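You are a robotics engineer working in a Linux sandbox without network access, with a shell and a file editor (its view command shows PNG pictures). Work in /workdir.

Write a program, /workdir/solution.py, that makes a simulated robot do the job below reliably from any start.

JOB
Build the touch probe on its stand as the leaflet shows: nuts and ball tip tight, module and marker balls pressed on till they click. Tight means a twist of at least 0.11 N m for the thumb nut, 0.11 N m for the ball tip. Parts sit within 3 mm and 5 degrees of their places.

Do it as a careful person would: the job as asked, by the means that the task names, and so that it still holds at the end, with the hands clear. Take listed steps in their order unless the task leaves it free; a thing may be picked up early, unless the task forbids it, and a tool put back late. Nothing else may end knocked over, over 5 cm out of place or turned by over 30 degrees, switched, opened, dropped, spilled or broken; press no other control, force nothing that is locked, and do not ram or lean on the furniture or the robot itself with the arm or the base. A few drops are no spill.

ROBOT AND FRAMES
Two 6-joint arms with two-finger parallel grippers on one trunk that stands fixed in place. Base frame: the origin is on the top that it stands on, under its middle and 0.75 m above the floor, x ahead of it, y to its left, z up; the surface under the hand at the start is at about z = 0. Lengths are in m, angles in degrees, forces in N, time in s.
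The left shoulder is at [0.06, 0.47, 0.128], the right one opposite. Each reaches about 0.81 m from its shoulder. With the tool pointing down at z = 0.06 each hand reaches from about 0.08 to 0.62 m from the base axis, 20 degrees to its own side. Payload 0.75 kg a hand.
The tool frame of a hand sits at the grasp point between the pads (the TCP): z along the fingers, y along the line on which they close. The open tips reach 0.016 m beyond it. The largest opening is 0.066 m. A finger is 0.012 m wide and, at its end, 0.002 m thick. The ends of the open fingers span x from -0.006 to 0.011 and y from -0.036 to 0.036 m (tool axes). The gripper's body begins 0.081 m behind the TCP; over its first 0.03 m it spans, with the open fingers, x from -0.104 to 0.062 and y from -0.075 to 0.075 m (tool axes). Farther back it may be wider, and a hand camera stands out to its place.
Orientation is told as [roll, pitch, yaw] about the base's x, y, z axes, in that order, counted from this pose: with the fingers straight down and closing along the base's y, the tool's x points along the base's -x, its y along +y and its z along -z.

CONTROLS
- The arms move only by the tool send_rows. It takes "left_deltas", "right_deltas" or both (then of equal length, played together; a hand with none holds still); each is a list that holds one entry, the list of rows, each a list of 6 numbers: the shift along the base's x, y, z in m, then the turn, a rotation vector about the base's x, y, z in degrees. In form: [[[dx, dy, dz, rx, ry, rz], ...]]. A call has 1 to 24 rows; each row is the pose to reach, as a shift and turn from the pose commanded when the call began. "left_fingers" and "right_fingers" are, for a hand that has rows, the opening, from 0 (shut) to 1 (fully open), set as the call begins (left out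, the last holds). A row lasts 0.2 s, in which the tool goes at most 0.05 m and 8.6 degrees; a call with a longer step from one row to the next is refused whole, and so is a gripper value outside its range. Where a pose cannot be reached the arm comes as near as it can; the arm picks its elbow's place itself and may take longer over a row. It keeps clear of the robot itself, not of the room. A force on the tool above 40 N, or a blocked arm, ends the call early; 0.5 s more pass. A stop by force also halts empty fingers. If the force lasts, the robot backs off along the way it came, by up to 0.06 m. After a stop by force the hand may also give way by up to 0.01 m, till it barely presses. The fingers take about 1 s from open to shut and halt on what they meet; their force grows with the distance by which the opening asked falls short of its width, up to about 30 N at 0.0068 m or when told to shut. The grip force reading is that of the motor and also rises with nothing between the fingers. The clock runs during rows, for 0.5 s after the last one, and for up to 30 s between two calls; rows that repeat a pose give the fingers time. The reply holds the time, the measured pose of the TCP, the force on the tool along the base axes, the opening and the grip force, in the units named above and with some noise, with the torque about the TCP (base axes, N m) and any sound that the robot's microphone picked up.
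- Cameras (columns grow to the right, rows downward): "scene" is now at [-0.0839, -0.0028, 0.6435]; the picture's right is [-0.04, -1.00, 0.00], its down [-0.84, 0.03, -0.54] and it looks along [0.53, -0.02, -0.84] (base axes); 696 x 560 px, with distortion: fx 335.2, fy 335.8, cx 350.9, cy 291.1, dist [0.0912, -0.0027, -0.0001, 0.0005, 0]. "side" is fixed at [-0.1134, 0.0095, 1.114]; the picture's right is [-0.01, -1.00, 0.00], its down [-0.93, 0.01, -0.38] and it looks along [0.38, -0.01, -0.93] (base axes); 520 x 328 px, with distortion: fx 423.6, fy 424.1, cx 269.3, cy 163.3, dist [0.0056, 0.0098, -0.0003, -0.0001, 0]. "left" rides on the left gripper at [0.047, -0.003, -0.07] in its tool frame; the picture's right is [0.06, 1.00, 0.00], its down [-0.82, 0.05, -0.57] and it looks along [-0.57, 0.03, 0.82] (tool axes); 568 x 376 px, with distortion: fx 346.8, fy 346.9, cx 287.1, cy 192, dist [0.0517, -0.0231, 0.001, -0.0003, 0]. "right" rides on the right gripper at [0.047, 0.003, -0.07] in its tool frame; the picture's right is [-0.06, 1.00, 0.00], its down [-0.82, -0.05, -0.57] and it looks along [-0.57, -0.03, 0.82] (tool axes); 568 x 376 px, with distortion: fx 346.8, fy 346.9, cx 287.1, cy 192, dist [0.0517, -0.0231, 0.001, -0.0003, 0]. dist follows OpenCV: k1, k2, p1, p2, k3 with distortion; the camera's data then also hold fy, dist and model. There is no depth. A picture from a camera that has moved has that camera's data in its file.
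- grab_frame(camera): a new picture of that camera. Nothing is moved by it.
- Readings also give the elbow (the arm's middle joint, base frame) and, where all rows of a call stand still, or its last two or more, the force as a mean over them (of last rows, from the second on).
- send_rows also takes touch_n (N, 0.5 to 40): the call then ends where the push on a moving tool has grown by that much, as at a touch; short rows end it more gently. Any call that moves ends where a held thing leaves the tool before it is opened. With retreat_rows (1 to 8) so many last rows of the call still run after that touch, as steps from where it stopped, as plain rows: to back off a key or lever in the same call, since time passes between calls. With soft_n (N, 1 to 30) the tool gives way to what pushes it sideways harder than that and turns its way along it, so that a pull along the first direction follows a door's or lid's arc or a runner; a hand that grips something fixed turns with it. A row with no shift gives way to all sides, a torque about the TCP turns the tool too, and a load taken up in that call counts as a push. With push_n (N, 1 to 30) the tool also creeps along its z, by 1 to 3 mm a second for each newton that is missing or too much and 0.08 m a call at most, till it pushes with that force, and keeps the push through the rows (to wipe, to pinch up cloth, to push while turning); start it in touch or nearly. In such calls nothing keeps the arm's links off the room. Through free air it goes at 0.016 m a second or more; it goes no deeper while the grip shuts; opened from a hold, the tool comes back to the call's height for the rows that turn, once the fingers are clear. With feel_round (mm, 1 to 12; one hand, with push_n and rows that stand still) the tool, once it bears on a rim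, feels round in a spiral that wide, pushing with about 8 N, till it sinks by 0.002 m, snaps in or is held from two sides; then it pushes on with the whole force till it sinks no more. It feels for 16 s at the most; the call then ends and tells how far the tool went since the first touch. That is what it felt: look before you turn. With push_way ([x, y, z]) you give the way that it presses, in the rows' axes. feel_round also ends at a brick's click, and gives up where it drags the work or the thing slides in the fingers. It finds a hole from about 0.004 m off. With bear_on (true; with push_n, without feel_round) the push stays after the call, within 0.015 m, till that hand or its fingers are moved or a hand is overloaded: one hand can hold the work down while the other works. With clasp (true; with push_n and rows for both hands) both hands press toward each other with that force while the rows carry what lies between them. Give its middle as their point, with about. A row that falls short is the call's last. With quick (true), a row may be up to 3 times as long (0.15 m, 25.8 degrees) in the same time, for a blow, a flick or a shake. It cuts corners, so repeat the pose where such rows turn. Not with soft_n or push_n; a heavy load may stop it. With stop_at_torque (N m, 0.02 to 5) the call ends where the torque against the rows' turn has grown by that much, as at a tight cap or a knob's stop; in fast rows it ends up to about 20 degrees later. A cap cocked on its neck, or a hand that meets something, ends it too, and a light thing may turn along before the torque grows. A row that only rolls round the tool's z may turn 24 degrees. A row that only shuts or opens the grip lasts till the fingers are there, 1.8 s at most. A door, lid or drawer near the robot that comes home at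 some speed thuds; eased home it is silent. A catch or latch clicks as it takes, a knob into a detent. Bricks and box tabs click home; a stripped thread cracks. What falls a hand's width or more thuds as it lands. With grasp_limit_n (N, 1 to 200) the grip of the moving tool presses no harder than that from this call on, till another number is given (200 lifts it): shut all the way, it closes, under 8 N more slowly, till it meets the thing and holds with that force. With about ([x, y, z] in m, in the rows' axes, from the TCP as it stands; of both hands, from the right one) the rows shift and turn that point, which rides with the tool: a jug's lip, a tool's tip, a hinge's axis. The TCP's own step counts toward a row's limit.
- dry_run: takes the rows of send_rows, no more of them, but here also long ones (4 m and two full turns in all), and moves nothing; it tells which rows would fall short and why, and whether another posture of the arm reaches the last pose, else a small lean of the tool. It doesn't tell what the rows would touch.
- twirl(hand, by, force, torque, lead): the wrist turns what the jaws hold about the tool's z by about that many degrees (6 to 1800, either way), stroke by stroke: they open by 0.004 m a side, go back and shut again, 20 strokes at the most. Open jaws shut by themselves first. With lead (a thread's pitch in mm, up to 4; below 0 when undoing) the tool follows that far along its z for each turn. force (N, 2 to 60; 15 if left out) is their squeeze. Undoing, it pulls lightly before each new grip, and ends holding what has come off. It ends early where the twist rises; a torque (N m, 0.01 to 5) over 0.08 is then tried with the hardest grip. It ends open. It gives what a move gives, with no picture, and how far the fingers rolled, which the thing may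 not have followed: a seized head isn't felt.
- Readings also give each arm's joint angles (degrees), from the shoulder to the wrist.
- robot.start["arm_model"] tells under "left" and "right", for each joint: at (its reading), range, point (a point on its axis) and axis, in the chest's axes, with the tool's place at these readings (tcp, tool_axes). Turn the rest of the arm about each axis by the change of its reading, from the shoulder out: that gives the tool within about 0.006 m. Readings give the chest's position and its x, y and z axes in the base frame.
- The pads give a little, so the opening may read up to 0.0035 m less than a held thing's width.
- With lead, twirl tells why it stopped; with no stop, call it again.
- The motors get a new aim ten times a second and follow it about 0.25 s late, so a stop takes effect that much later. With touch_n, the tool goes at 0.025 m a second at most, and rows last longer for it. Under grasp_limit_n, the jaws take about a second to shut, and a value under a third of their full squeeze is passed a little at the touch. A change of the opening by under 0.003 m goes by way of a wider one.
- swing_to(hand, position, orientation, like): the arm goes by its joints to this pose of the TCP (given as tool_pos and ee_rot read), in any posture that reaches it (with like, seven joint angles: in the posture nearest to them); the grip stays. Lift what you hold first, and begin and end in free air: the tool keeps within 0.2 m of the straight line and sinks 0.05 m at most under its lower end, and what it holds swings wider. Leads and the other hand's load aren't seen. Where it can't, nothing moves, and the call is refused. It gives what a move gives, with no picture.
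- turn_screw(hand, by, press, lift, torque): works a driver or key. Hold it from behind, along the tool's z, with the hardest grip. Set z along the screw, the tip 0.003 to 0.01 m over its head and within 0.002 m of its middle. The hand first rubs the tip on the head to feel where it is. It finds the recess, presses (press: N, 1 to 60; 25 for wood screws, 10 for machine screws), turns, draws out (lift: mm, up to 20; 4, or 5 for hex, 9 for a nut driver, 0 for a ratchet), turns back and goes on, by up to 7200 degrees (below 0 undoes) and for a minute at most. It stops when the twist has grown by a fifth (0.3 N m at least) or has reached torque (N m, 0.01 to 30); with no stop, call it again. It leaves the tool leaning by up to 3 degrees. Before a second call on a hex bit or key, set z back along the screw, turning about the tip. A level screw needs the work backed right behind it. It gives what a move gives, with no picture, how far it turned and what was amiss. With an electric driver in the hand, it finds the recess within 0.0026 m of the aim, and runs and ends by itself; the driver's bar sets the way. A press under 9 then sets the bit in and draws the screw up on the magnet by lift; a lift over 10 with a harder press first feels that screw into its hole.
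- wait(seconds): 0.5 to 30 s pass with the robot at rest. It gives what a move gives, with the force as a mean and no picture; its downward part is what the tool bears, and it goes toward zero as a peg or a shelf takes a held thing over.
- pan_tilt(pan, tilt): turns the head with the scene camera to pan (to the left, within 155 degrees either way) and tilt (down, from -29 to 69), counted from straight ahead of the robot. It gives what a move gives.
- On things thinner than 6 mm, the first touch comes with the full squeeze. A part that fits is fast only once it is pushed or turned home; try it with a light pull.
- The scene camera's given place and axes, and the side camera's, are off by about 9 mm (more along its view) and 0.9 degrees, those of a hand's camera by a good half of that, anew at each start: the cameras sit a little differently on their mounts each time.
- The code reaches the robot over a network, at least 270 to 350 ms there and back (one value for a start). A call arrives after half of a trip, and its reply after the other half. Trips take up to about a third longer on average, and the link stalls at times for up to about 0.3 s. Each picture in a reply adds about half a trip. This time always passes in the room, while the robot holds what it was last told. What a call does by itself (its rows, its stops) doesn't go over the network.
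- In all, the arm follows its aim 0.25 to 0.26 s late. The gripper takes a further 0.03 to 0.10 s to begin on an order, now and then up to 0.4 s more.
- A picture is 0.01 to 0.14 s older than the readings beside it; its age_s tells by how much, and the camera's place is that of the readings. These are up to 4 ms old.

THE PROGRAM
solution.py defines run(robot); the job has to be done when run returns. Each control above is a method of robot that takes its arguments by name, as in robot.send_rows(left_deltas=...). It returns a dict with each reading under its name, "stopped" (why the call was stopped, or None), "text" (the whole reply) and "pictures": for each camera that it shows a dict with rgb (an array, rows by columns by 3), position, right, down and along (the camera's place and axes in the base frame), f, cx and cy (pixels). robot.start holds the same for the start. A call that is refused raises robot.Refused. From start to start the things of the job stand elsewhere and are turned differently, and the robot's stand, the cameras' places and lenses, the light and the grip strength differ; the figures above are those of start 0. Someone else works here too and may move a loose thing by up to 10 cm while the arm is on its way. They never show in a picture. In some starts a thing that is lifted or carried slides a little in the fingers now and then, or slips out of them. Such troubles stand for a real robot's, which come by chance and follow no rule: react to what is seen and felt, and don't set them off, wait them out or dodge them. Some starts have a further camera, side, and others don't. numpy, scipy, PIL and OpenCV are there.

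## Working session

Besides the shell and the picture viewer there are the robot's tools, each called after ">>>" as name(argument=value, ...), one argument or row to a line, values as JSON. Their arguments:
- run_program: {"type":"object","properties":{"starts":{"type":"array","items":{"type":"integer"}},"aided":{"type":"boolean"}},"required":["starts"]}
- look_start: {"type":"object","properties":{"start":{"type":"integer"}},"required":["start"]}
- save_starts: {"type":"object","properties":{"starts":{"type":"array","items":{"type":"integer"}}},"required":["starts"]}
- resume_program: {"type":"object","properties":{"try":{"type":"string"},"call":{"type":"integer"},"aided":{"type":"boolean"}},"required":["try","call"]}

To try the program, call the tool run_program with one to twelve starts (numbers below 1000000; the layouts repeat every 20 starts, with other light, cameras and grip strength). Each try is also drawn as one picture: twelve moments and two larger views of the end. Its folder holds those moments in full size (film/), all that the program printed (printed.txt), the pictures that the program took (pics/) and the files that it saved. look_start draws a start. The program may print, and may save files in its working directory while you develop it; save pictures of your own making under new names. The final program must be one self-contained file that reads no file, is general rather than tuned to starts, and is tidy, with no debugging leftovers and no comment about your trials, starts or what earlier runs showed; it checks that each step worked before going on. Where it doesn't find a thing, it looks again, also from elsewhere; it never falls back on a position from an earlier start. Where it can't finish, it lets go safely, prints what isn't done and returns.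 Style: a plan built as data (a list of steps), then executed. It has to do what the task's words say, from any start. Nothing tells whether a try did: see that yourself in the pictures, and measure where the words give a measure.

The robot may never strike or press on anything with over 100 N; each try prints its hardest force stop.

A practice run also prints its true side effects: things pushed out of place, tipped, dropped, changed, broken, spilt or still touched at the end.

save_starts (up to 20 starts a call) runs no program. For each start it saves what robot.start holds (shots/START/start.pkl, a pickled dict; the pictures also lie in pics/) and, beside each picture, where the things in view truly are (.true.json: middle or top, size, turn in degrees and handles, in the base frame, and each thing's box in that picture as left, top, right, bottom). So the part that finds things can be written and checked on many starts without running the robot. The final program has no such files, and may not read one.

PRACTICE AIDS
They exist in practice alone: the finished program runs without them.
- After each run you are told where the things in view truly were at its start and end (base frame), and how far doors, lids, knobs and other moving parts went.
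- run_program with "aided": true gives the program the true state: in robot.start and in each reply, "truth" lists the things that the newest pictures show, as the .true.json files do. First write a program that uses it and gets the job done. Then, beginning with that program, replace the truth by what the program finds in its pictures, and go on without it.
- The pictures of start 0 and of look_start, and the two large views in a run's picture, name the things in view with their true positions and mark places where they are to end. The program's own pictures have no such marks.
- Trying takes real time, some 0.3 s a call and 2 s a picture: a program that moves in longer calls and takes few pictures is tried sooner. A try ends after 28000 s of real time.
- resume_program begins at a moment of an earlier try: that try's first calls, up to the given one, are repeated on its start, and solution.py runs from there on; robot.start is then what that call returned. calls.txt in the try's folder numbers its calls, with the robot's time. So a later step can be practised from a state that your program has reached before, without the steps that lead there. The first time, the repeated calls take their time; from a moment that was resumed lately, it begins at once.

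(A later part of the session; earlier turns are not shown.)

```bash
cd /workdir && cat src/a_geom.py src/b_solids.py src/c_parts.py
```

```text
"""Builds the touch probe on its stand, as the leaflet shows.

Lengths are in millimetres and angles in degrees; poses are 4 x 4 matrices.
"""
import itertools
from collections import namedtuple
from copy import copy
from dataclasses import dataclass
from functools import cached_property, lru_cache
from operator import attrgetter

import cv2
import numpy as np
from scipy.optimize import least_squares
from scipy.spatial.transform import Rotation

# ---------------------------------------------------------------- poses

X, Y, Z = np.eye(3)
RAD = np.pi / 180


def unit(v):
    return v / np.maximum(np.linalg.norm(v, axis=-1, keepdims=True), 1e-12)


def norm(v):
    return np.linalg.norm(v, axis=-1)


def wrap(angle, period=360.0):
    return (angle + period / 2) % period - period / 2


def shift(x=0.0, y=0.0, z=0.0):
    pose = np.eye(4)
    pose[:3, 3] = x, y, z
    return pose


def turn(rotvec):
    pose = np.eye(4)
    pose[:3, :3] = cv2.Rodrigues(np.asarray(rotvec, float) * RAD)[0]
    return pose


def spun(axis, angle):
    """A turn about the x, y or z axis, given by its index."""
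    pose, i, j = np.eye(4), (axis + 1) % 3, (axis + 2) % 3
    pose[i, i] = pose[j, j] = np.cos(angle * RAD)
    pose[j, i] = np.sin(angle * RAD)
    pose[i, j] = -pose[j, i]
    return pose


def nudge(step):
    """The pose of a shift followed by a rotation vector."""
    return shift(*step[:3]) @ turn(step[3:6])


def inv(pose):
    back = np.eye(4)
    back[:3, :3] = pose[:3, :3].T
    back[:3, 3] = -pose[:3, 3] @ pose[:3, :3]
    return back


def moved(pose, points):
    return np.asarray(points, float) @ pose[:3, :3].T + pose[:3, 3]


def rotvec(pose):
    return Rotation.from_matrix(pose[:3, :3]).as_rotvec(degrees=True)


def step_between(start, end):
    """Shift and rotation vector, in base axes, that lead from one pose to another."""
    return np.r_[end[:3, 3] - start[:3, 3], rotvec(end @ inv(start))]


def stepped(start, step):
    end = turn(step[3:]) @ start
    end[:3, 3] = start[:3, 3] + step[:3]
    return end


def about(point, step):
    """The motion, in base axes, that turns about a point and shifts it."""
    return shift(*point) @ nudge(step) @ shift(*-point)


def frame(origin, z_axis, x_hint=X):
    """A pose with the given z axis, its x axis as near as can be to the hint."""
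    z_axis = unit(np.asarray(z_axis, float))
    y_axis = np.cross(z_axis, x_hint)
    y_axis = unit(y_axis if np.linalg.norm(y_axis) > 1e-3 else np.cross(z_axis, np.roll(x_hint, 1)))
    pose = shift(*origin)
    pose[:3, :3] = np.c_[np.cross(y_axis, z_axis), y_axis, z_axis]
    return pose


def heading(angle):
    angle = np.asarray(angle, float) * RAD
    return np.stack([np.cos(angle), np.sin(angle), 0 * angle], -1)


def bearing(v):
    return np.arctan2(v[1], v[0]) / RAD


def angle_between(a, b):
    return np.arccos(np.clip(unit(a) @ unit(b), -1, 1)) / RAD


def tilt(pose):
    return angle_between(pose[:3, 2], Z)


DOWN = turn(180 * Y)
from a_geom import *

# ---------------------------------------------------------------- solids
# A solid is convex and of one colour. It has bounding planes, patches (points on its surface, with
# normals as long as the area they stand for), and it gives points and tangents on its edges.


def samples(length):
    """How many points stand for an edge of this length."""
    return int(min(max(round(2.2 * length ** 0.75), 2), 110))


def line_points(start, end):
    count = samples(norm(end - start))
    share = (np.arange(count)[:, None] + 0.5) / count
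    return np.hstack([start + share * (end - start), 0 * share + unit(end - start)])


def circle_points(centre, radius, axes=np.eye(3)):
    angles = np.linspace(0, 360, samples(6.3 * radius), endpoint=False)
    return np.hstack([centre + radius * heading(angles) @ axes.T, heading(angles + 90) @ axes.T])


def outside(across, along):
    """The distance from a solid, given the distances from its side and from its nearer end."""
    return np.hypot(np.maximum(across, 0), np.maximum(along, 0)) + np.minimum(np.maximum(across, along), 0)


class Cone:
    """An upright cylinder or truncated cone."""

    def __init__(self, colour, radius, low, high, top_radius=None, at=(0, 0), rims=(0, 1), bevel=0.25):
        self.colour, self.radii = colour, (radius, top_radius or radius)
        self.ends = np.array([[at[0], at[1], low], [at[0], at[1], high]], float)
        self.slope = (self.radii[0] - self.radii[1]) / (high - low)
        self.rims = [circle_points(self.ends[i] + (1 - 2 * i) * bevel * Z, self.radii[i] - bevel) for i in rims]
        around = heading(np.arange(0, 360, 10 if radius > 20 else 20))
        self.corners = np.concatenate([end + r * around for end, r in zip(self.ends, self.radii)])
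        normals = unit(around + self.slope * Z)
        offsets = -np.sum(normals * (self.ends[0] + np.cos(np.pi / len(around)) * radius * around), 1)
        self.planes = np.r_[np.c_[normals, offsets], [[0, 0, -1, low], [0, 0, 1, -high]]]
        share = np.pi / len(around)
        self.patches = np.concatenate(
            [np.c_[self.ends.mean(0) + np.mean(self.radii) * around, normals * 2 * share * radius * (high - low)]]
            + [np.c_[end + 0.75 * r * around, 0 * around + way * share * r * r]
               for end, r, way in zip(self.ends, self.radii, (-Z, Z))])

    def edges(self, eye):
        sight = eye - self.ends[0]
        graze = (self.radii[0] - self.slope * sight[2]) / max(np.hypot(*sight[:2]), 1e-6)
        if abs(graze) >= 1:
            return self.rims
        sides = heading(bearing(sight) + np.array([-1, 1]) * np.arccos(graze) / RAD)
        return self.rims + [line_points(*(self.ends + np.outer(self.radii, side))) for side in sides]

    def distance(self, points):
        low, high = self.ends[:, 2]
        radius = self.radii[0] - self.slope * (np.clip(points[..., 2], low, high) - low)
        return outside(norm(points[..., :2] - self.ends[0, :2]) - radius,
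                       np.maximum(low - points[..., 2], points[..., 2] - high))


class Ball:
    def __init__(self, colour, radius, height):
        self.colour, self.radius, self.centre = colour, radius, height * Z
        level = np.linspace(-1, 1, 90)[:, None]
        normals = heading(137.5 * np.arange(90)) * np.sqrt(1 - level ** 2) + level * Z
        self.corners = self.centre + radius * normals
        self.planes = np.c_[normals, -normals @ self.centre - 0.96 * radius]
        self.patches = np.c_[self.corners, normals * 4 * np.pi * radius ** 2 / 45][::2]

    def edges(self, eye):
        sight = eye - self.centre
        share = min(self.radius ** 2 / (sight @ sight), 0.9)
        return [circle_points(self.centre + share * sight, self.radius * np.sqrt(1 - share),
                              frame((0, 0, 0), sight)[:3, :3])]

    def distance(self, points):
        return norm(points - self.centre) - self.radius


class Prism:
    """An upright prism on a convex outline that runs anticlockwise."""

    def __init__(self, colour, outline, low, high, sides=None):
        self.colour, self.low, self.high = colour, low, high
        foot, top = outline + low * Z, outline + high * Z
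        self.corners = np.r_[foot, top]
        runs = np.roll(outline, -1, 0) - outline
        normals = unit(np.cross(runs, Z))
        self.planes = np.r_[np.c_[normals, -np.sum(normals * foot, 1)], [[0, 0, -1, low], [0, 0, 1, -high]]]
        lines = [(ring[i], ring[i] + runs[i]) for ring in (foot, top) for i in sides or range(len(ring))]
        self.lines = [np.concatenate([line_points(*ends) for ends in lines + ([] if sides else [*zip(foot, top)])])]
        middle = outline.mean(0)
        wedges = np.cross(outline - middle, runs) / 6
        self.patches = np.concatenate([
            np.r_[np.c_[spots + (low + high) / 2 * Z, np.cross(runs, Z) * (high - low) / 3],
                  np.c_[0.7 * spots + 0.3 * middle + high * Z, wedges],
                  np.c_[0.7 * spots + 0.3 * middle + low * Z, -wedges]]
            for spots in (outline + share * runs for share in (0.2, 0.5, 0.8))])

    def edges(self, eye):
        return self.lines

    def distance(self, points):
        return outside((points @ self.planes[:-2, :3].T + self.planes[:-2, 3]).max(-1),
                       np.maximum(self.low - points[..., 2], points[..., 2] - self.high))


def oblong(length, width, at=(0, 0), angle=0):
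    corners = np.array([[-1, -1, 0], [1, -1, 0], [1, 1, 0], [-1, 1, 0]]) * [length / 2, width / 2, 0]
    return moved(spun(2, angle), corners + [at[0], at[1], 0])


def hexagon(flats):
    return heading(np.arange(6) * 60) * flats / 3 ** 0.5


def rim(radius, height, at=(0, 0)):
    return circle_points(np.array([at[0], at[1], height], float), radius)


def border(outline, height):
    return np.concatenate([line_points(a + height * Z, b + height * Z)
                           for a, b in zip(outline, np.roll(outline, -1, 0))])


class Shape:
    """A rigid thing: solids, and marks on them such as the rims of holes."""

    def __init__(self, solids, marks=(), creases=0.35, faint=()):
        self.creases = creases  # the weight of an edge that isn't on its solid's outline
        self.faint = faint  # the indices of the solids that mirror their surroundings and hardly show
        self.solids, self.marks = list(solids), np.concatenate([np.zeros((0, 6)), *marks])
        self.corners = np.concatenate([solid.corners for solid in self.solids])
        self.patches = np.concatenate([solid.patches for solid in self.solids])
        self.colours = np.concatenate([[solid.colour] * len(solid.patches) for solid in self.solids])
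        self.height = self.corners[:, 2].max()
        self.radius = norm(self.corners[:, :2]).max()
        self.middle = Z * (self.height + self.corners[:, 2].min()) / 2
        self.size = norm(self.corners - self.middle).max()

    def entered(self, eye, points, margin=-0.35):
        """Where the rays from the eye through the points enter each solid, grown by the margin: 1 is at the point."""
        found = []
        for solid in self.solids:
            rate = solid.planes[:, :3] @ (points - eye).T + 1e-9
            cross = (margin - solid.planes[:, :3] @ eye - solid.planes[:, 3])[:, None] / rate
            enter = np.maximum(np.where(rate < 0, cross, 0).max(0), 0)
            found.append(np.where(enter < np.where(rate > 0, cross, np.inf).min(0), enter, np.inf))
        return np.array(found)

    def aspect(self, eye):
        """What an eye sees: edges with their weights, and patches with their areas and colours."""
        groups = [np.concatenate([np.zeros((0, 6)), *solid.edges(eye)]) for solid in self.solids]
        owners = np.repeat(np.arange(len(groups)), [len(group) for group in groups])
        edges = np.concatenate(groups + [self.marks])
        facing = np.sum(unit(eye - self.patches[:, :3]) * self.patches[:, 3:], 1)
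        front = np.flatnonzero(facing > 0.25 * norm(self.patches[:, 3:]))
        entered = self.entered(eye, np.r_[edges, self.patches[front]][:, :3])
        on_outline = np.isinf(entered[owners, np.arange(len(owners))])
        weights = np.where(on_outline, 1, self.creases) * np.where(np.isin(owners, self.faint), 0.3, 1)
        weights = np.r_[weights, np.ones(len(self.marks))]
        edge_seen, patch_seen = np.split(entered.min(0) > 1, [len(edges)])
        edge_seen, front = edge_seen & (weights > 0), front[patch_seen]
        return edges[edge_seen], weights[edge_seen], self.patches[front, :3], facing[front], self.colours[front]

    def distance(self, points):
        """Each point's distance from the shape; below zero inside it."""
        return np.min([solid.distance(points) for solid in self.solids], 0)
from b_solids import *

# ---------------------------------------------------------------- the parts of the probe
# Each part's frame lies at its foot, with z along its axis as it is built in.

DARK, METAL, WHITE, TEAL, GREEN, RED, BRASS, BLUE, WOOD = range(9)
THIRDS = (0, 120, 240)
STUDS = [36 * heading(angle) for angle in THIRDS]
POCKETS = [34 * heading(angle + 60) for angle in THIRDS]
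PINS = [50 * heading(angle) for angle in THIRDS]
Hold = namedtuple("Hold", "width spot direction", defaults=[0])  # direction: that of the fingers' closing line


@dataclass(eq=False)
class Kind:
    name: str
    shape: Shape
    period: int = 0  # the turn about its axis after which it looks the same; 0 if it is round
    holds: tuple = ()
    rests: tuple = (0,)  # the tilts at which it can rest on a table
    reversible: bool = False


STAND = Kind("stand", Shape(
    [Prism(DARK, oblong(129.4, 129.4), 2.4, 13.4), Cone(METAL, 48.1, 25.8, 36.1)]
    + [Cone(METAL, 2.85, 36, 83, at=stud, rims=()) for stud in STUDS]
    + [Cone(METAL, 2.85, 83, 84.2, 1.9, at=stud, rims=(1,), bevel=0) for stud in STUDS],
    [border(oblong(9.2, 19.1), 36)], creases=0), 360)
MODULE = Kind("amplifier module", Shape(
    [Prism(GREEN, oblong(19.7, 25.7), 6.1, 22.9), Prism(DARK, oblong(7.8, 18), 0, 6.1)],
    [border(oblong(9.2, 9.8), 23)]), 180, (Hold(20, 18 * Z), Hold(26, 18 * Z, 90)), (0, 90, 180, 45))
RING = Kind("sensor ring", Shape(
    [Cone(DARK, 48, 0, 12)],
    [rim(20, 12)] + [rim(3.45, 12, stud) for stud in STUDS] + [rim(10.45, 12, pocket) for pocket in POCKETS]),
    120, (Hold(28, 7 * Z - 34 * X),))
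CELL = Kind("load cell", Shape(
    [Cone(METAL, 10, 0, 6, rims=(0,)), Cone(BLUE, 10, 6, 10.3, rims=(0,), bevel=0),
     Cone(METAL, 10, 10.3, 11.7, rims=(1,)), Cone(METAL, 3.4, 11.7, 14, rims=(1,))], creases=1, faint=(0, 3)),
    0, (Hold(20, 9.6 * Z),), (0, 90, 180))
PLATE = Kind("tool plate", Shape(
    [Cone(METAL, 48, 0, 7), Cone(METAL, 13, 7, 18), Prism(METAL, hexagon(10), 18, 81),
     Cone(METAL, 3, 81, 93, rims=(1,))],
    [rim(3.5, 7, stud) for stud in STUDS]), 120, (Hold(10, 62 * Z, 90),), (0, 117))
BUSH = Kind("spring bush", Shape([Cone(TEAL, 8, 0, 10)], [rim(3.4, 0), rim(3.4, 10)]),
            0, (Hold(16, 7 * Z),), (0, 90), reversible=True)
NUT = Kind("thumb nut", Shape([Cone(BRASS, 6.8, 0, 4, rims=(0,)), Cone(BRASS, 10, 4, 15)], [rim(3.5, 0), rim(3.5, 15)]),
           0, (Hold(20, 10 * Z),), (0, 90, 180))
STEM = Kind("probe stem", Shape([Cone(RED, 10, 0, 55)], [rim(6, 0), rim(6, 55)]),
            0, (Hold(20, 36 * Z),), (0, 90), reversible=True)
STAR = Kind("marker star", Shape(
    [Cone(METAL, 13.4, 0, 8, bevel=0)]
    + [Prism(METAL, oblong(47, 12, (35.5, 0), angle), 0, 8, sides=(0, 1, 2)) for angle in THIRDS]
    + [Cone(METAL, 2, 8, 14, at=pin, rims=(1,)) for pin in PINS],
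    [border(hexagon(10.7), 8)]), 120, (Hold(12, 5.5 * Z + 21 * X, 90),))
TIP = Kind("ball tip", Shape(
    [Cone(METAL, 11, 0, 14), Cone(METAL, 10, 14, 18.7, 3.85, rims=()), Cone(METAL, 3.85, 18.7, 33, rims=()),
     Ball(METAL, 8, 39.2)], [rim(3.5, 0)], creases=0.8, faint=(2,)), 0, (Hold(22, 8.5 * Z),), (0, 95))
MARKER = Kind("marker ball", Shape([Cone(DARK, 6.1, 0, 9.5, rims=(0,)), Ball(WHITE, 8, 14.8)]),
              0, (Hold(16, 12 * Z),), (0, 83))
BOARD = Kind("board", Shape([Prism(WOOD, oblong(269.4, 269.4), 0, 8)], creases=0), 90)
PEGS = (Kind("pegs of kit A", Shape([Prism(DARK, oblong(25, 38, (-60, 70)), 8, 15),
                                     Cone(METAL, 4.5, 8, 18, at=(-60, -55))]), 360),
        Kind("pegs of kit B", Shape([Cone(METAL, 2.4, 8, 14, at=(x, y)) for x in (20, -35) for y in (100, 52.5, 5)]
                                    + [Cone(METAL, 5, 8, 20, at=(20, -85))]), 360))
KIT = {RING: 1, PLATE: 1, STAR: 1, MODULE: 1, STEM: 1, BUSH: 3, NUT: 3, TIP: 1, CELL: 3, MARKER: 3}


@dataclass(eq=False)
class Thing:
    kind: Kind
    pose: np.ndarray
    score: float = 1.0
    built_in: bool = False

    @property
    def middle(self):
        return moved(self.pose, self.kind.shape.middle)

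    @property
    def bottom(self):
        return moved(self.pose, self.kind.shape.corners)[:, 2].min()

    @property
    def top(self):
        return moved(self.pose, self.kind.shape.corners)[:, 2].max()

    def distance(self, points):
        return self.kind.shape.distance(moved(inv(self.pose), points))
```

```bash
cd /workdir && cat src/d_vision.py src/e_arm.py
```

```text
from c_parts import *

# ---------------------------------------------------------------- pictures

FINGER_COVER = np.array([[8.1, 0, 16.3], [8.3, 1.7, 14.3], [17.6, 22.5, -32], [23.3, 20, -43.7],
                         [23.3, 60, -43.7], [-25, 90, -46], [-24, 6, -46], [-1.7, -0.2, 14.6]])
Trace = namedtuple("Trace", "points pixels normals weights patches areas colours")


def doubts(place, lean, spin=None):
    """The covariance of a pose in base axes, from its likely errors of place, lean and spin."""
    return np.diag(np.r_[np.ones(3) * place, lean, lean, lean if spin is None else spin] ** 2)


class Picture:
    """A camera's picture, with the means to match shapes against it."""

    def __init__(self, shot, pose=None):
        self.rgb = np.asarray(shot["rgb"], np.uint8)
        self.focal = np.array([shot["f"], shot.get("fy", shot["f"])])
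        self.centre = np.array([shot["cx"], shot["cy"]])
        self.lens = np.array(shot.get("dist", np.zeros(5)), float)
        self.pose = frame(1000 * np.array(shot["position"]), shot["along"], shot["right"]) if pose is None else pose
        self.clear = np.ones(self.rgb.shape[:2], np.uint8)

    @property
    def eye(self):
        return self.pose[:3, 3]

    def cover_fingers(self, tool, opening):
        for side in (-1, 1):
            outline = self.pixels(moved(tool, (FINGER_COVER + opening / 2 * Y) * [1, side, 1]))
            cv2.fillPoly(self.clear, [np.round(outline).astype(np.int32)], 0)
        self.clear = cv2.erode(self.clear, np.ones((5, 5), np.uint8))

    def pixels(self, points):
        local = (points - self.eye) @ self.pose[:3, :3]
        flat = local[..., :2] / np.maximum(local[..., 2:], 1)
        square = np.minimum(np.sum(flat ** 2, -1, keepdims=True), 2.5)
        return flat * (1 + square * (self.lens[0] + square * self.lens[1])) * self.focal + self.centre

    def ground(self, pixels, height):
        """Where the rays through the pixels reach a height."""
        matrix = np.array([[self.focal[0], 0, self.centre[0]], [0, self.focal[1], self.centre[1]], [0, 0, 1]])
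        flat = cv2.undistortPoints(np.asarray(pixels, float).reshape(-1, 1, 2), matrix, self.lens)[:, 0]
        rays = np.c_[flat, np.ones(len(flat))] @ self.pose[:3, :3].T
        return self.eye + rays * (height - self.eye[2]) / np.minimum(rays[:, 2:], -0.01)

    def scale(self, point):
        """Pixels to the millimetre at a point."""
        return self.focal[0] / max((point - self.eye) @ self.pose[:3, 2], 1)

    def shows(self, points, others=()):
        """Which of the points lie in the picture, hidden neither by the fingers nor by other things."""
        column, row = np.round(self.pixels(points)).astype(int).T
        shown = (column > 2) & (column < self.clear.shape[1] - 3) & (row > 2) & (row < self.clear.shape[0] - 3)
        shown[shown] = self.clear[row[shown], column[shown]] > 0
        for other in others:
            near = shown & (norm(np.cross(unit(points - self.eye), other.middle - self.eye)) < other.kind.shape.size)
            if near.any():
                back = inv(other.pose)
                entered = other.kind.shape.entered(moved(back, self.eye), moved(back, points[near]), 0.3)
                shown[near] = entered.min(0) > 0.99
        return shown

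    @cached_property
    def cast(self):
        """The camera's colour cast, taken from the white table cloth."""
        colours = self.rgb[self.clear > 0][::7] + 1.0
        low, high = np.percentile(colours[:, 2], [75, 93])
        cloth = np.median(colours[(colours[:, 2] >= low) & (colours[:, 2] <= high)], 0)
        return cloth / cloth.mean()

    @cached_property
    def smooth(self):
        """The picture, rid of some noise and scaled so that the table cloth is grey and about 200 bright."""
        image = cv2.GaussianBlur((self.rgb / self.cast).astype(np.float32), (0, 0), 0.6)
        return image * np.float32(200 / (np.percentile(image[self.clear > 0][::7].max(1), 85) + 1))

    def grain(self, blur):
        """The direction of the edges, as cosine and sine of twice its angle; zero where there are none."""
        blurred = cv2.GaussianBlur(self.smooth, (0, 0), blur)
        across, down = cv2.Sobel(blurred, -1, 1, 0) / 8, cv2.Sobel(blurred, -1, 0, 1) / 8
        a, b, c = (across ** 2).mean(2), (down ** 2).mean(2), (across * down).mean(2)
        return np.array([a - b, 2 * c]) / (a + b + (blurred.mean(2) + 30) / np.float32(18 * blur))

    @cached_property
    def layers(self):
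        """The coarse grain, followed by how much each pixel looks like each colour."""
        layers = np.concatenate([self.grain(1.3), colour_layers(self.smooth / 200)])
        return (100 * layers * self.clear).astype(np.int8)

    def trace(self, thing, others=()):
        """The edges of a thing that should show (points, pixels, normals, weights), and its patches."""
        edges, weights, patches, areas, colours = thing.kind.shape.aspect(moved(inv(thing.pose), self.eye))
        points, patches = moved(thing.pose, edges[:, :3]), moved(thing.pose, patches)
        edge_shown, patch_shown = np.split(
            self.shows(np.r_[points, patches], [other for other in others if other is not thing]), [len(points)])
        points, ahead = points[edge_shown], 0.1 * edges[edge_shown, 3:] @ thing.pose[:3, :3].T
        pixels = self.pixels(points)
        runs = self.pixels(points + ahead) - pixels
        foreshortened = np.minimum(norm(runs) / (0.08 * self.scale(thing.middle)), 1)
        return Trace(points, pixels, unit(runs)[:, ::-1] * [-1, 1], weights[edge_shown] * foreshortened,
                     self.pixels(patches[patch_shown]), areas[patch_shown], colours[patch_shown])

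    def tally(self, layers, pixels, weights, reach):
        """The weighted sum of the layers' values at the pixels, for every shift within reach."""
        spots = np.round(pixels[:, ::-1]).astype(int)
        low, high, shape = spots.min(0) - reach, spots.max(0) + reach + 1, np.array(self.clear.shape)
        inside = tuple(slice(a, b) for a, b in zip(np.maximum(low, 0), high))
        padding = np.maximum([-low, high - shape], 0).T.ravel()
        total = 0
        for layer in set(layers):
            kernel = np.zeros(high - low - 2 * reach, np.float32)
            np.add.at(kernel, tuple((spots[layers == layer] - low - reach).T), weights[layers == layer])
            window = cv2.copyMakeBorder(self.layers[layer][inside].astype(np.float32), *padding, cv2.BORDER_CONSTANT)
            total = total + cv2.matchTemplate(window, kernel, cv2.TM_CCORR) / 100
        return total

    def scores(self, thing, offsets, others=(), play=0.0):
        """How well a thing's edges and colours match at each of some offsets, give or take the play."""
        trace = self.trace(thing, others)
        if len(trace.pixels) < 12 or not len(trace.patches):
            return np.zeros(len(offsets))
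        a, b = trace.normals.T
        share = trace.weights / (trace.weights.sum() + 6)
        totals = np.sqrt(np.bincount(trace.colours, trace.areas))
        shifts = np.round(self.pixels(thing.middle + offsets) - self.pixels(thing.middle)).astype(int).clip(-700, 700)
        reach = np.abs(shifts).max() + 2
        edges = self.tally(np.repeat([0, 1], len(share)), np.r_[trace.pixels, trace.pixels],
                           np.r_[share * (a * a - b * b), share * 2 * a * b], reach)
        tint = self.tally(trace.colours + 2, trace.patches, trace.areas / totals[trace.colours] / totals.sum(), reach)
        scores = (0.1 + 0.9 * edges) * (0.6 + 0.4 * tint)
        scores = cv2.dilate(scores, np.ones((1 + 2 * round(play * self.scale(thing.middle)),) * 2, np.uint8))
        return scores[shifts[:, 1] + reach, shifts[:, 0] + reach]

    def edge_offsets(self, pixels, normals, reach):
        """How far along each normal the likeliest edge lies, and how clear it is."""
        steps = np.arange(-int(2 * reach) - 2, int(2 * reach) + 3) / 2
        profile = 0
        for aside in (-1.2, 0, 1.2):
            spots = (pixels + aside * normals[:, ::-1] * [-1, 1])[:, None] + normals[:, None] * steps[:, None]
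            profile = profile + cv2.remap(self.smooth, spots.astype(np.float32), None, cv2.INTER_CUBIC,
                                          borderMode=cv2.BORDER_REPLICATE) / 3
        slope = norm(profile[:, 2:] - profile[:, :-2]) / np.sqrt((profile.mean((1, 2))[:, None] + 30) / 55)
        before, here, after, steps = slope[:, :-2], slope[:, 1:-1], slope[:, 2:], steps[2:-2]
        merit = ((here >= before) & (here > after) & (here > 2)) * np.sqrt(here) * np.exp(-(steps / reach) ** 2)
        best = np.arange(len(pixels)), merit.argmax(1)
        between = (before - after)[best] / np.minimum((before - 2 * here + after)[best], -1e-6) / 4
        return steps[best[1]] + np.clip(between, -1, 1), (merit[best] > 0) * here[best] ** 2 / (here[best] ** 2 + 16)

    def fit(self, things, doubt, others=(), reach=4.0, pivot=None):
        """The motion that lays the things' edges on those of the picture, the doubt left, and the share that fits."""
        pivot = things[0].middle if pivot is None else pivot
        others = [other for other in others if other not in things]
        step, prior = np.zeros(6), np.linalg.inv(doubt)
        for span in np.geomspace(reach, 1.5, 7):
            shifted = [Thing(thing.kind, about(pivot, step) @ thing.pose) for thing in things]
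            traces = [self.trace(thing, shifted + others) for thing in shifted]
            points, pixels, normals, weights = (np.concatenate([trace[i] for trace in traces]) for i in range(4))
            if len(points) < 12:
                return np.eye(4), doubt, 0.0
            offsets, clarity = self.edge_offsets(pixels, normals, span)
            trust = weights * clarity / (1 + (3 * offsets / span) ** 2) ** 2 / (0.5 * span) ** 2
            rates = np.array([np.sum((self.pixels(moved(about(pivot + step[:3], way), points)) - pixels) * normals, 1)
                              for way in 0.01 * np.eye(6)]) / 0.01
            known = prior + (rates * trust) @ rates.T
            step = step + np.linalg.solve(known, rates @ (trust * offsets) - prior @ step)
        fitting = weights * np.sqrt(clarity) * np.exp(-(offsets / 1.1) ** 2)
        return about(pivot, step), np.linalg.inv(known), fitting.sum() / (weights.sum() + 3)


def colour_layers(image):
    """How much each pixel looks like each colour, from -1 to 1."""
    def rising(value, low, high):
        return np.clip(2 * (value - low) / (high - low) - 1, -1, 1)

    logs, bright = np.log(image + 0.08), image.max(2)
    red, blue = logs[..., 0] - logs[..., 1], logs[..., 2] - logs[..., 1]
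    grey = rising(np.hypot(red, blue), 0.3, 0.12)
    tests = {DARK: [rising(bright, 0.65, 0.35), grey],
             METAL: [0.75 + 0.25 * rising(bright, 1.0, 0.65), rising(bright, 0.08, 0.25), np.maximum(grey, -0.5)],
             WHITE: [rising(bright, 0.4, 0.7), grey],
             TEAL: [rising(red, -0.05, -0.3), rising(blue, -0.25, -0.1), rising(blue, 0.3, 0.15)],
             GREEN: [rising(red, -0.05, -0.25), rising(blue, -0.08, -0.25)],
             RED: [rising(red, 0.35, 0.65), rising(red + blue, 0.1, 0.4)],
             BRASS: [rising(blue, -0.35, -0.6), rising(red, -0.1, 0.05)],
             BLUE: [rising(blue, -0.05, 0.2), rising(blue + red, -0.25, -0.05)],
             WOOD: [rising(red - blue, 0.12, 0.3), rising(bright, 0.2, 0.5)]}
    return np.array([np.min(tests[colour], 0) for colour in sorted(tests)])


def matches(kind, poses, pictures, reach, heights=(0,), others=(), play=0.0):
    """Shifts a kind of thing from each pose to where the pictures match it best; the best comes first."""
    scale = max(picture.scale(poses[0][:3, 3]) for picture in pictures)
    across = np.linspace(-reach, reach, 2 * min(int(reach * scale) + 1, 70) + 1)
    offsets = np.stack(np.meshgrid(across, across, heights), -1).reshape(-1, 3)
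    straying = 0.01 * (norm(offsets) / (reach + 1)) ** 2
    found = []
    for pose in poses:
        scores = np.mean([picture.scores(Thing(kind, pose), offsets, others, play) for picture in pictures], 0)
        found.append(Thing(kind, shift(*offsets[np.argmax(scores - straying)]) @ pose, scores.max()))
    return sorted(found, key=lambda thing: -thing.score)
from d_vision import *

# ---------------------------------------------------------------- arms
# Joint angles are counted from the arm stretched level along the base's x axis: waist, shoulder,
# elbow, forearm roll, wrist pitch and wrist roll.

JOINT_LOW = np.array([-165, -175, 21, -165, 14, -165])
JOINT_HIGH = np.array([165, -12, 158, 165, 121, 165])
STICTION = np.array([0.09, 0.75, 0.2, 0.12, 0.1, 0.1])  # how far a moving joint trails its command
STIFFNESS = np.array([43, 265, 227, 78, 37, 10.4])  # newton metres to the radian
LIFTING, SWING = np.array([0, -2, 0, 0, 0, 0]), np.array([0.5, 0, -0.6, 0.6, 0.9, 0.6])
LANDING_LAG = -np.sign(LIFTING + SWING) * STICTION
ROLL = np.eye(6)[5]
WIDEST = 66.0
FINGER_TIP = 15.5
TOUCH = 5.5  # the upward force, in newtons, that is more than the joints' friction
ROW_UNITS = np.array([0.001, 0.001, 0.001, 1, 1, 1])


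class Linkage:
    """The kinematics of one arm."""

    def __init__(self, start, side):
        model = start["arm_model"][side]
        points = 1000 * (np.array(model["point"] + [model["tcp"]]) + start["chest position"])[[1, 3, 5, 7]]
        self.shoulder = points[0]
        self.upper, self.fore, self.hand = np.linalg.norm(np.diff(points, axis=0), axis=1)

    def frames(self, q):
        elbow = shift(*self.shoulder) @ spun(2, q[0]) @ spun(1, q[1]) @ shift(self.upper)
        wrist = elbow @ spun(1, q[2]) @ shift(self.fore)
        tool = wrist @ spun(0, q[3]) @ spun(1, q[4]) @ spun(0, q[5]) @ shift(self.hand) @ spun(1, 90)
        return elbow, wrist, tool

    def tool(self, q):
        return self.frames(q)[2]

    def solve(self, pose):
        """The joint angles for a tool pose, with the elbow up; they may lie outside the joints' range."""
        reach = pose[:3, 3] - self.hand * pose[:3, 2] - self.shoulder
        bend = np.arccos(np.clip((reach @ reach - self.upper ** 2 - self.fore ** 2)
                                 / (2 * self.upper * self.fore), -1, 1))
        rise = (np.arctan2(reach[2], np.hypot(*reach[:2]))
                + np.arctan2(self.fore * np.sin(bend), self.upper + self.fore * np.cos(bend)))
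        rest = spun(1, (rise - bend) / RAD) @ spun(2, -bearing(reach)) @ pose @ spun(1, -90)
        return np.array([bearing(reach) * RAD, -rise, bend, np.arctan2(rest[1, 0], -rest[2, 0]),
                         np.arccos(np.clip(rest[0, 0], -1, 1)), np.arctan2(rest[0, 1], rest[0, 2])]) / RAD


def spare_range(q):
    """How far the joint nearest to the end of its range is from it."""
    return np.minimum(q - JOINT_LOW, JOINT_HIGH - q).min()


@lru_cache(maxsize=None)
def hand_balls(opening):
    """Balls (centre and radius, in the tool's frame) that fill the hand."""
    finger = []
    for depth, count in ((1.2, 4), (4, 4), (8, 4), (13, 4), (19, 3), (27, 3), (37, 3), (50, 3), (68, 2)):
        radius = 0.9 + 0.175 * min(depth, 58)
        for x in np.linspace(-1.5 - 0.365 * min(depth, 58) + radius, 8.4 + 0.22 * min(depth, 58) - radius, count):
            finger.append([x, opening / 2 + 0.1 * min(depth, 50) + radius, FINGER_TIP - depth, radius])
    rail = [[x, y, -97, 16] for x in (-7, 7) for y in range(-60, 61, 20)]
    cameras = [[49, 0, -74, 19], [35, 0, -92, 10], [-50, 0, -120, 20], [-84, -9, -114, 22], [-84, 9, -114, 22]]
    wrist = [[0, 0, z, 34] for z in (-130, -165, -200)]
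    return np.r_[finger, np.array(finger) * [1, -1, 1, 1], rail, cameras, wrist]


class Arm:
    """One arm with its hand camera. Poses are true ones: the readings as corrected by calibration."""

    def __init__(self, robot, side):
        self.robot, self.side = robot, side
        self.linkage = Linkage(robot.start, side)
        self.read(robot.start)
        tool = self.linkage.tool(self.q)
        self.aim = self.linkage.solve(frame(tool[:3, 3] + 2 * Z, -Z, tool[:3, 0]))  # the commanded joint angles
        self.sag, self.landings = self.aim - self.q, 0
        self.given_mount = inv(tool) @ Picture(robot.start["pictures"][side]).pose
        self.set_errors(np.zeros(18))
        self.load, self.grip = None, None
        self.casts = []

    def set_errors(self, errors):
        """Takes the errors of the joints' zeros, of the camera's mount and of the shoulder's place."""
        self.offsets = errors[:6]
        self.mount = self.given_mount @ nudge(errors[6:12])
        self.footing = about(self.linkage.shoulder, errors[12:])

    def tool(self, q):
        return self.footing @ self.linkage.tool(q + self.offsets)

    def solve(self, pose):
        return self.linkage.solve(inv(self.footing) @ pose) - self.offsets

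    def nearest(self, pose):
        """Joint angles within their range that come near to a pose."""
        q = self.solve(pose)
        return np.clip(q + max(JOINT_LOW[2] - q[2], 0) * np.array([0, -0.5, 1, 0, -0.5, 0]), JOINT_LOW, JOINT_HIGH)

    @property
    def pose(self):
        return self.tool(self.q)

    def balls(self, q, opening):
        """Balls that fill the hand and the forearm at these joint angles."""
        elbow, wrist, tool = (self.footing @ link for link in self.linkage.frames(q + self.offsets))
        hand = hand_balls(round(opening))
        forearm = np.c_[np.linspace(elbow[:3, 3], wrist[:3, 3], 6)[2:-1], np.full(3, 38)]
        return np.r_[np.c_[moved(tool, hand[:, :3]), hand[:, 3]], forearm]

    def read(self, reply):
        pose = shift(*(1000 * np.array(reply[self.side + "_tool_pos"])))
        pose[:3, :3] = Rotation.from_euler("xyz", reply[self.side + "_ee_rot"], degrees=True).as_matrix()
        self.q = self.linkage.solve(pose @ DOWN)
        self.opening = 1000 * reply[self.side + "_opening"]
        self.push = reply[self.side + "_ft_force"][2]
        self.twist = pose[:3, 2] @ reply[self.side + "_moment"]
        self.reply = reply

    def send(self, aims, opening=None, **options):
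        """Plays a list of commanded joint angles as rows; tells whether they all ran."""
        if opening is not None:
            options[self.side + "_fingers"] = float(np.clip(opening / WIDEST, 0, 1))
        aims = [aim for a, b in zip([self.aim, *aims], aims) for aim in np.linspace(a, b, 1 + self.row_count(a, b))[1:]]
        for first in range(0, len(aims), 24):
            start, batch = self.linkage.tool(self.aim), aims[first:first + 24]
            rows = [(step_between(start, self.linkage.tool(aim)) * ROW_UNITS).tolist() for aim in batch]
            self.read(self.robot.send_rows(**{self.side + "_deltas": [rows]}, **options))
            self.aim = self.q + self.sag if self.reply["stopped"] else batch[-1]
            if self.reply["stopped"]:
                return False
        return True

    def row_count(self, start, end):
        step = step_between(self.linkage.tool(start), self.linkage.tool(end))
        return 1 + int(max(norm(step[:3]) / 47, norm(step[3:]) / (22 if np.allclose(start[:5], end[:5]) else 8.2)))

    def paced(self, way, pace):
        """Rows along a way through joint angles, with a gentle start and end."""
        fine = np.concatenate([np.linspace(a, b, 12) for a, b in zip(way, way[1:])])
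        poses = [self.linkage.tool(q) for q in fine]
        steps = np.array([step_between(a, b) for a, b in zip(poses, poses[1:])])
        length = np.r_[0, np.cumsum(np.maximum(norm(steps[:, :3]) / pace, norm(steps[:, 3:]) / 8) + 1e-9)]
        speeds = np.full(1, 0.25)
        while speeds.sum() < length[-1]:
            count = np.arange(len(speeds) + 1)
            speeds = np.minimum(np.minimum(0.4 * (count + 1), 0.3 * (count[::-1] + 0.7)), 1)
        marks = np.cumsum(speeds) * length[-1] / speeds.sum()
        return list(np.array([np.interp(marks, length, joint) for joint in fine.T]).T)

    def move(self, way, opening=None, pace=45.0):
        """Goes by way of the given joint angles, with commands that allow for the joints' friction."""
        change = way[-1] - (self.q if len(way) == 1 else way[-2])
        lead = self.sag + np.where(np.abs(change) > 0.03, np.sign(change) * STICTION, 0)
        self.landings = 0
        return self.send(self.paced([self.aim] + [q + lead for q in way], pace), opening)

    def back_off(self, offset, opening=None):
        """Goes a short way in a straight line."""
        shares = np.linspace(0, 1, 2 + int(norm(offset) / 14))
        return self.move([self.nearest(shift(*(share * offset)) @ self.pose) for share in shares], opening, 12)

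    def land(self, pose, opening=None, free=True):
        """Swings up and comes straight down to a pose; returns by how much the fingertips miss it.

        The joints then always arrive from the same side, so they lag much as they did the last time.
        Where the way may not be free, only the miss to the side tells of that lag.
        """
        rows = [self.nearest(shift(z=16 * share) @ pose) + share * LIFTING + self.sag + LANDING_LAG
                for share in (1, 0.7, 0.45, 0.27, 0.14, 0.06, 0)]
        self.send([rows[0], rows[0] + SWING, rows[0] + SWING] + rows, opening)
        miss = moved(self.pose, FINGER_TIP * Z) - moved(pose, FINGER_TIP * Z)
        self.landings += 1
        if free:
            self.sag = self.sag + max(self.landings ** -0.7, 0.4) * (self.nearest(pose) - self.q)
        else:
            self.sag = self.sag + 0.35 * (self.solve(shift(*-miss[:2].clip(-2, 2)) @ self.pose) - self.q)
        self.sag = self.sag.clip(-2.5, 2.5)
        return miss

    def lower(self, depth):
        """Goes on straight down."""
        way = [self.aim + self.solve(shift(z=-down) @ self.pose) - self.q for down in np.linspace(0, depth, 4)]
        self.send(self.paced(way, 5))

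    def press(self, spot, force):
        """Presses down by so many newtons more with a spot of the tool."""
        heights = np.array([moved(self.tool(self.q + joint), spot)[2] for joint in 0.01 * np.eye(6)])
        levers = (heights - moved(self.pose, spot)[2]) / (0.01 * RAD) / 1000
        self.send(np.linspace(self.aim, self.aim - force * levers / STIFFNESS / RAD, 4)[1:])

    def relax(self):
        """Takes the strain out of the arm."""
        self.send(np.linspace(self.aim, self.q + self.sag, 4)[1:])

    def set_fingers(self, opening, **options):
        self.send([self.aim] * 2, opening, **options)

    def look(self):
        picture = Picture(self.robot.grab_frame(camera=self.side)["pictures"][self.side])
        picture.arm, picture.q = self, self.linkage.solve(picture.pose @ inv(self.given_mount))
        self.q = picture.q
        picture.pose = self.pose @ self.mount
        picture.cover_fingers(self.pose, self.opening)
        self.casts = (self.casts + [picture.cast])[:15]
        picture.cast = np.median(self.casts, 0)
        return picture
```

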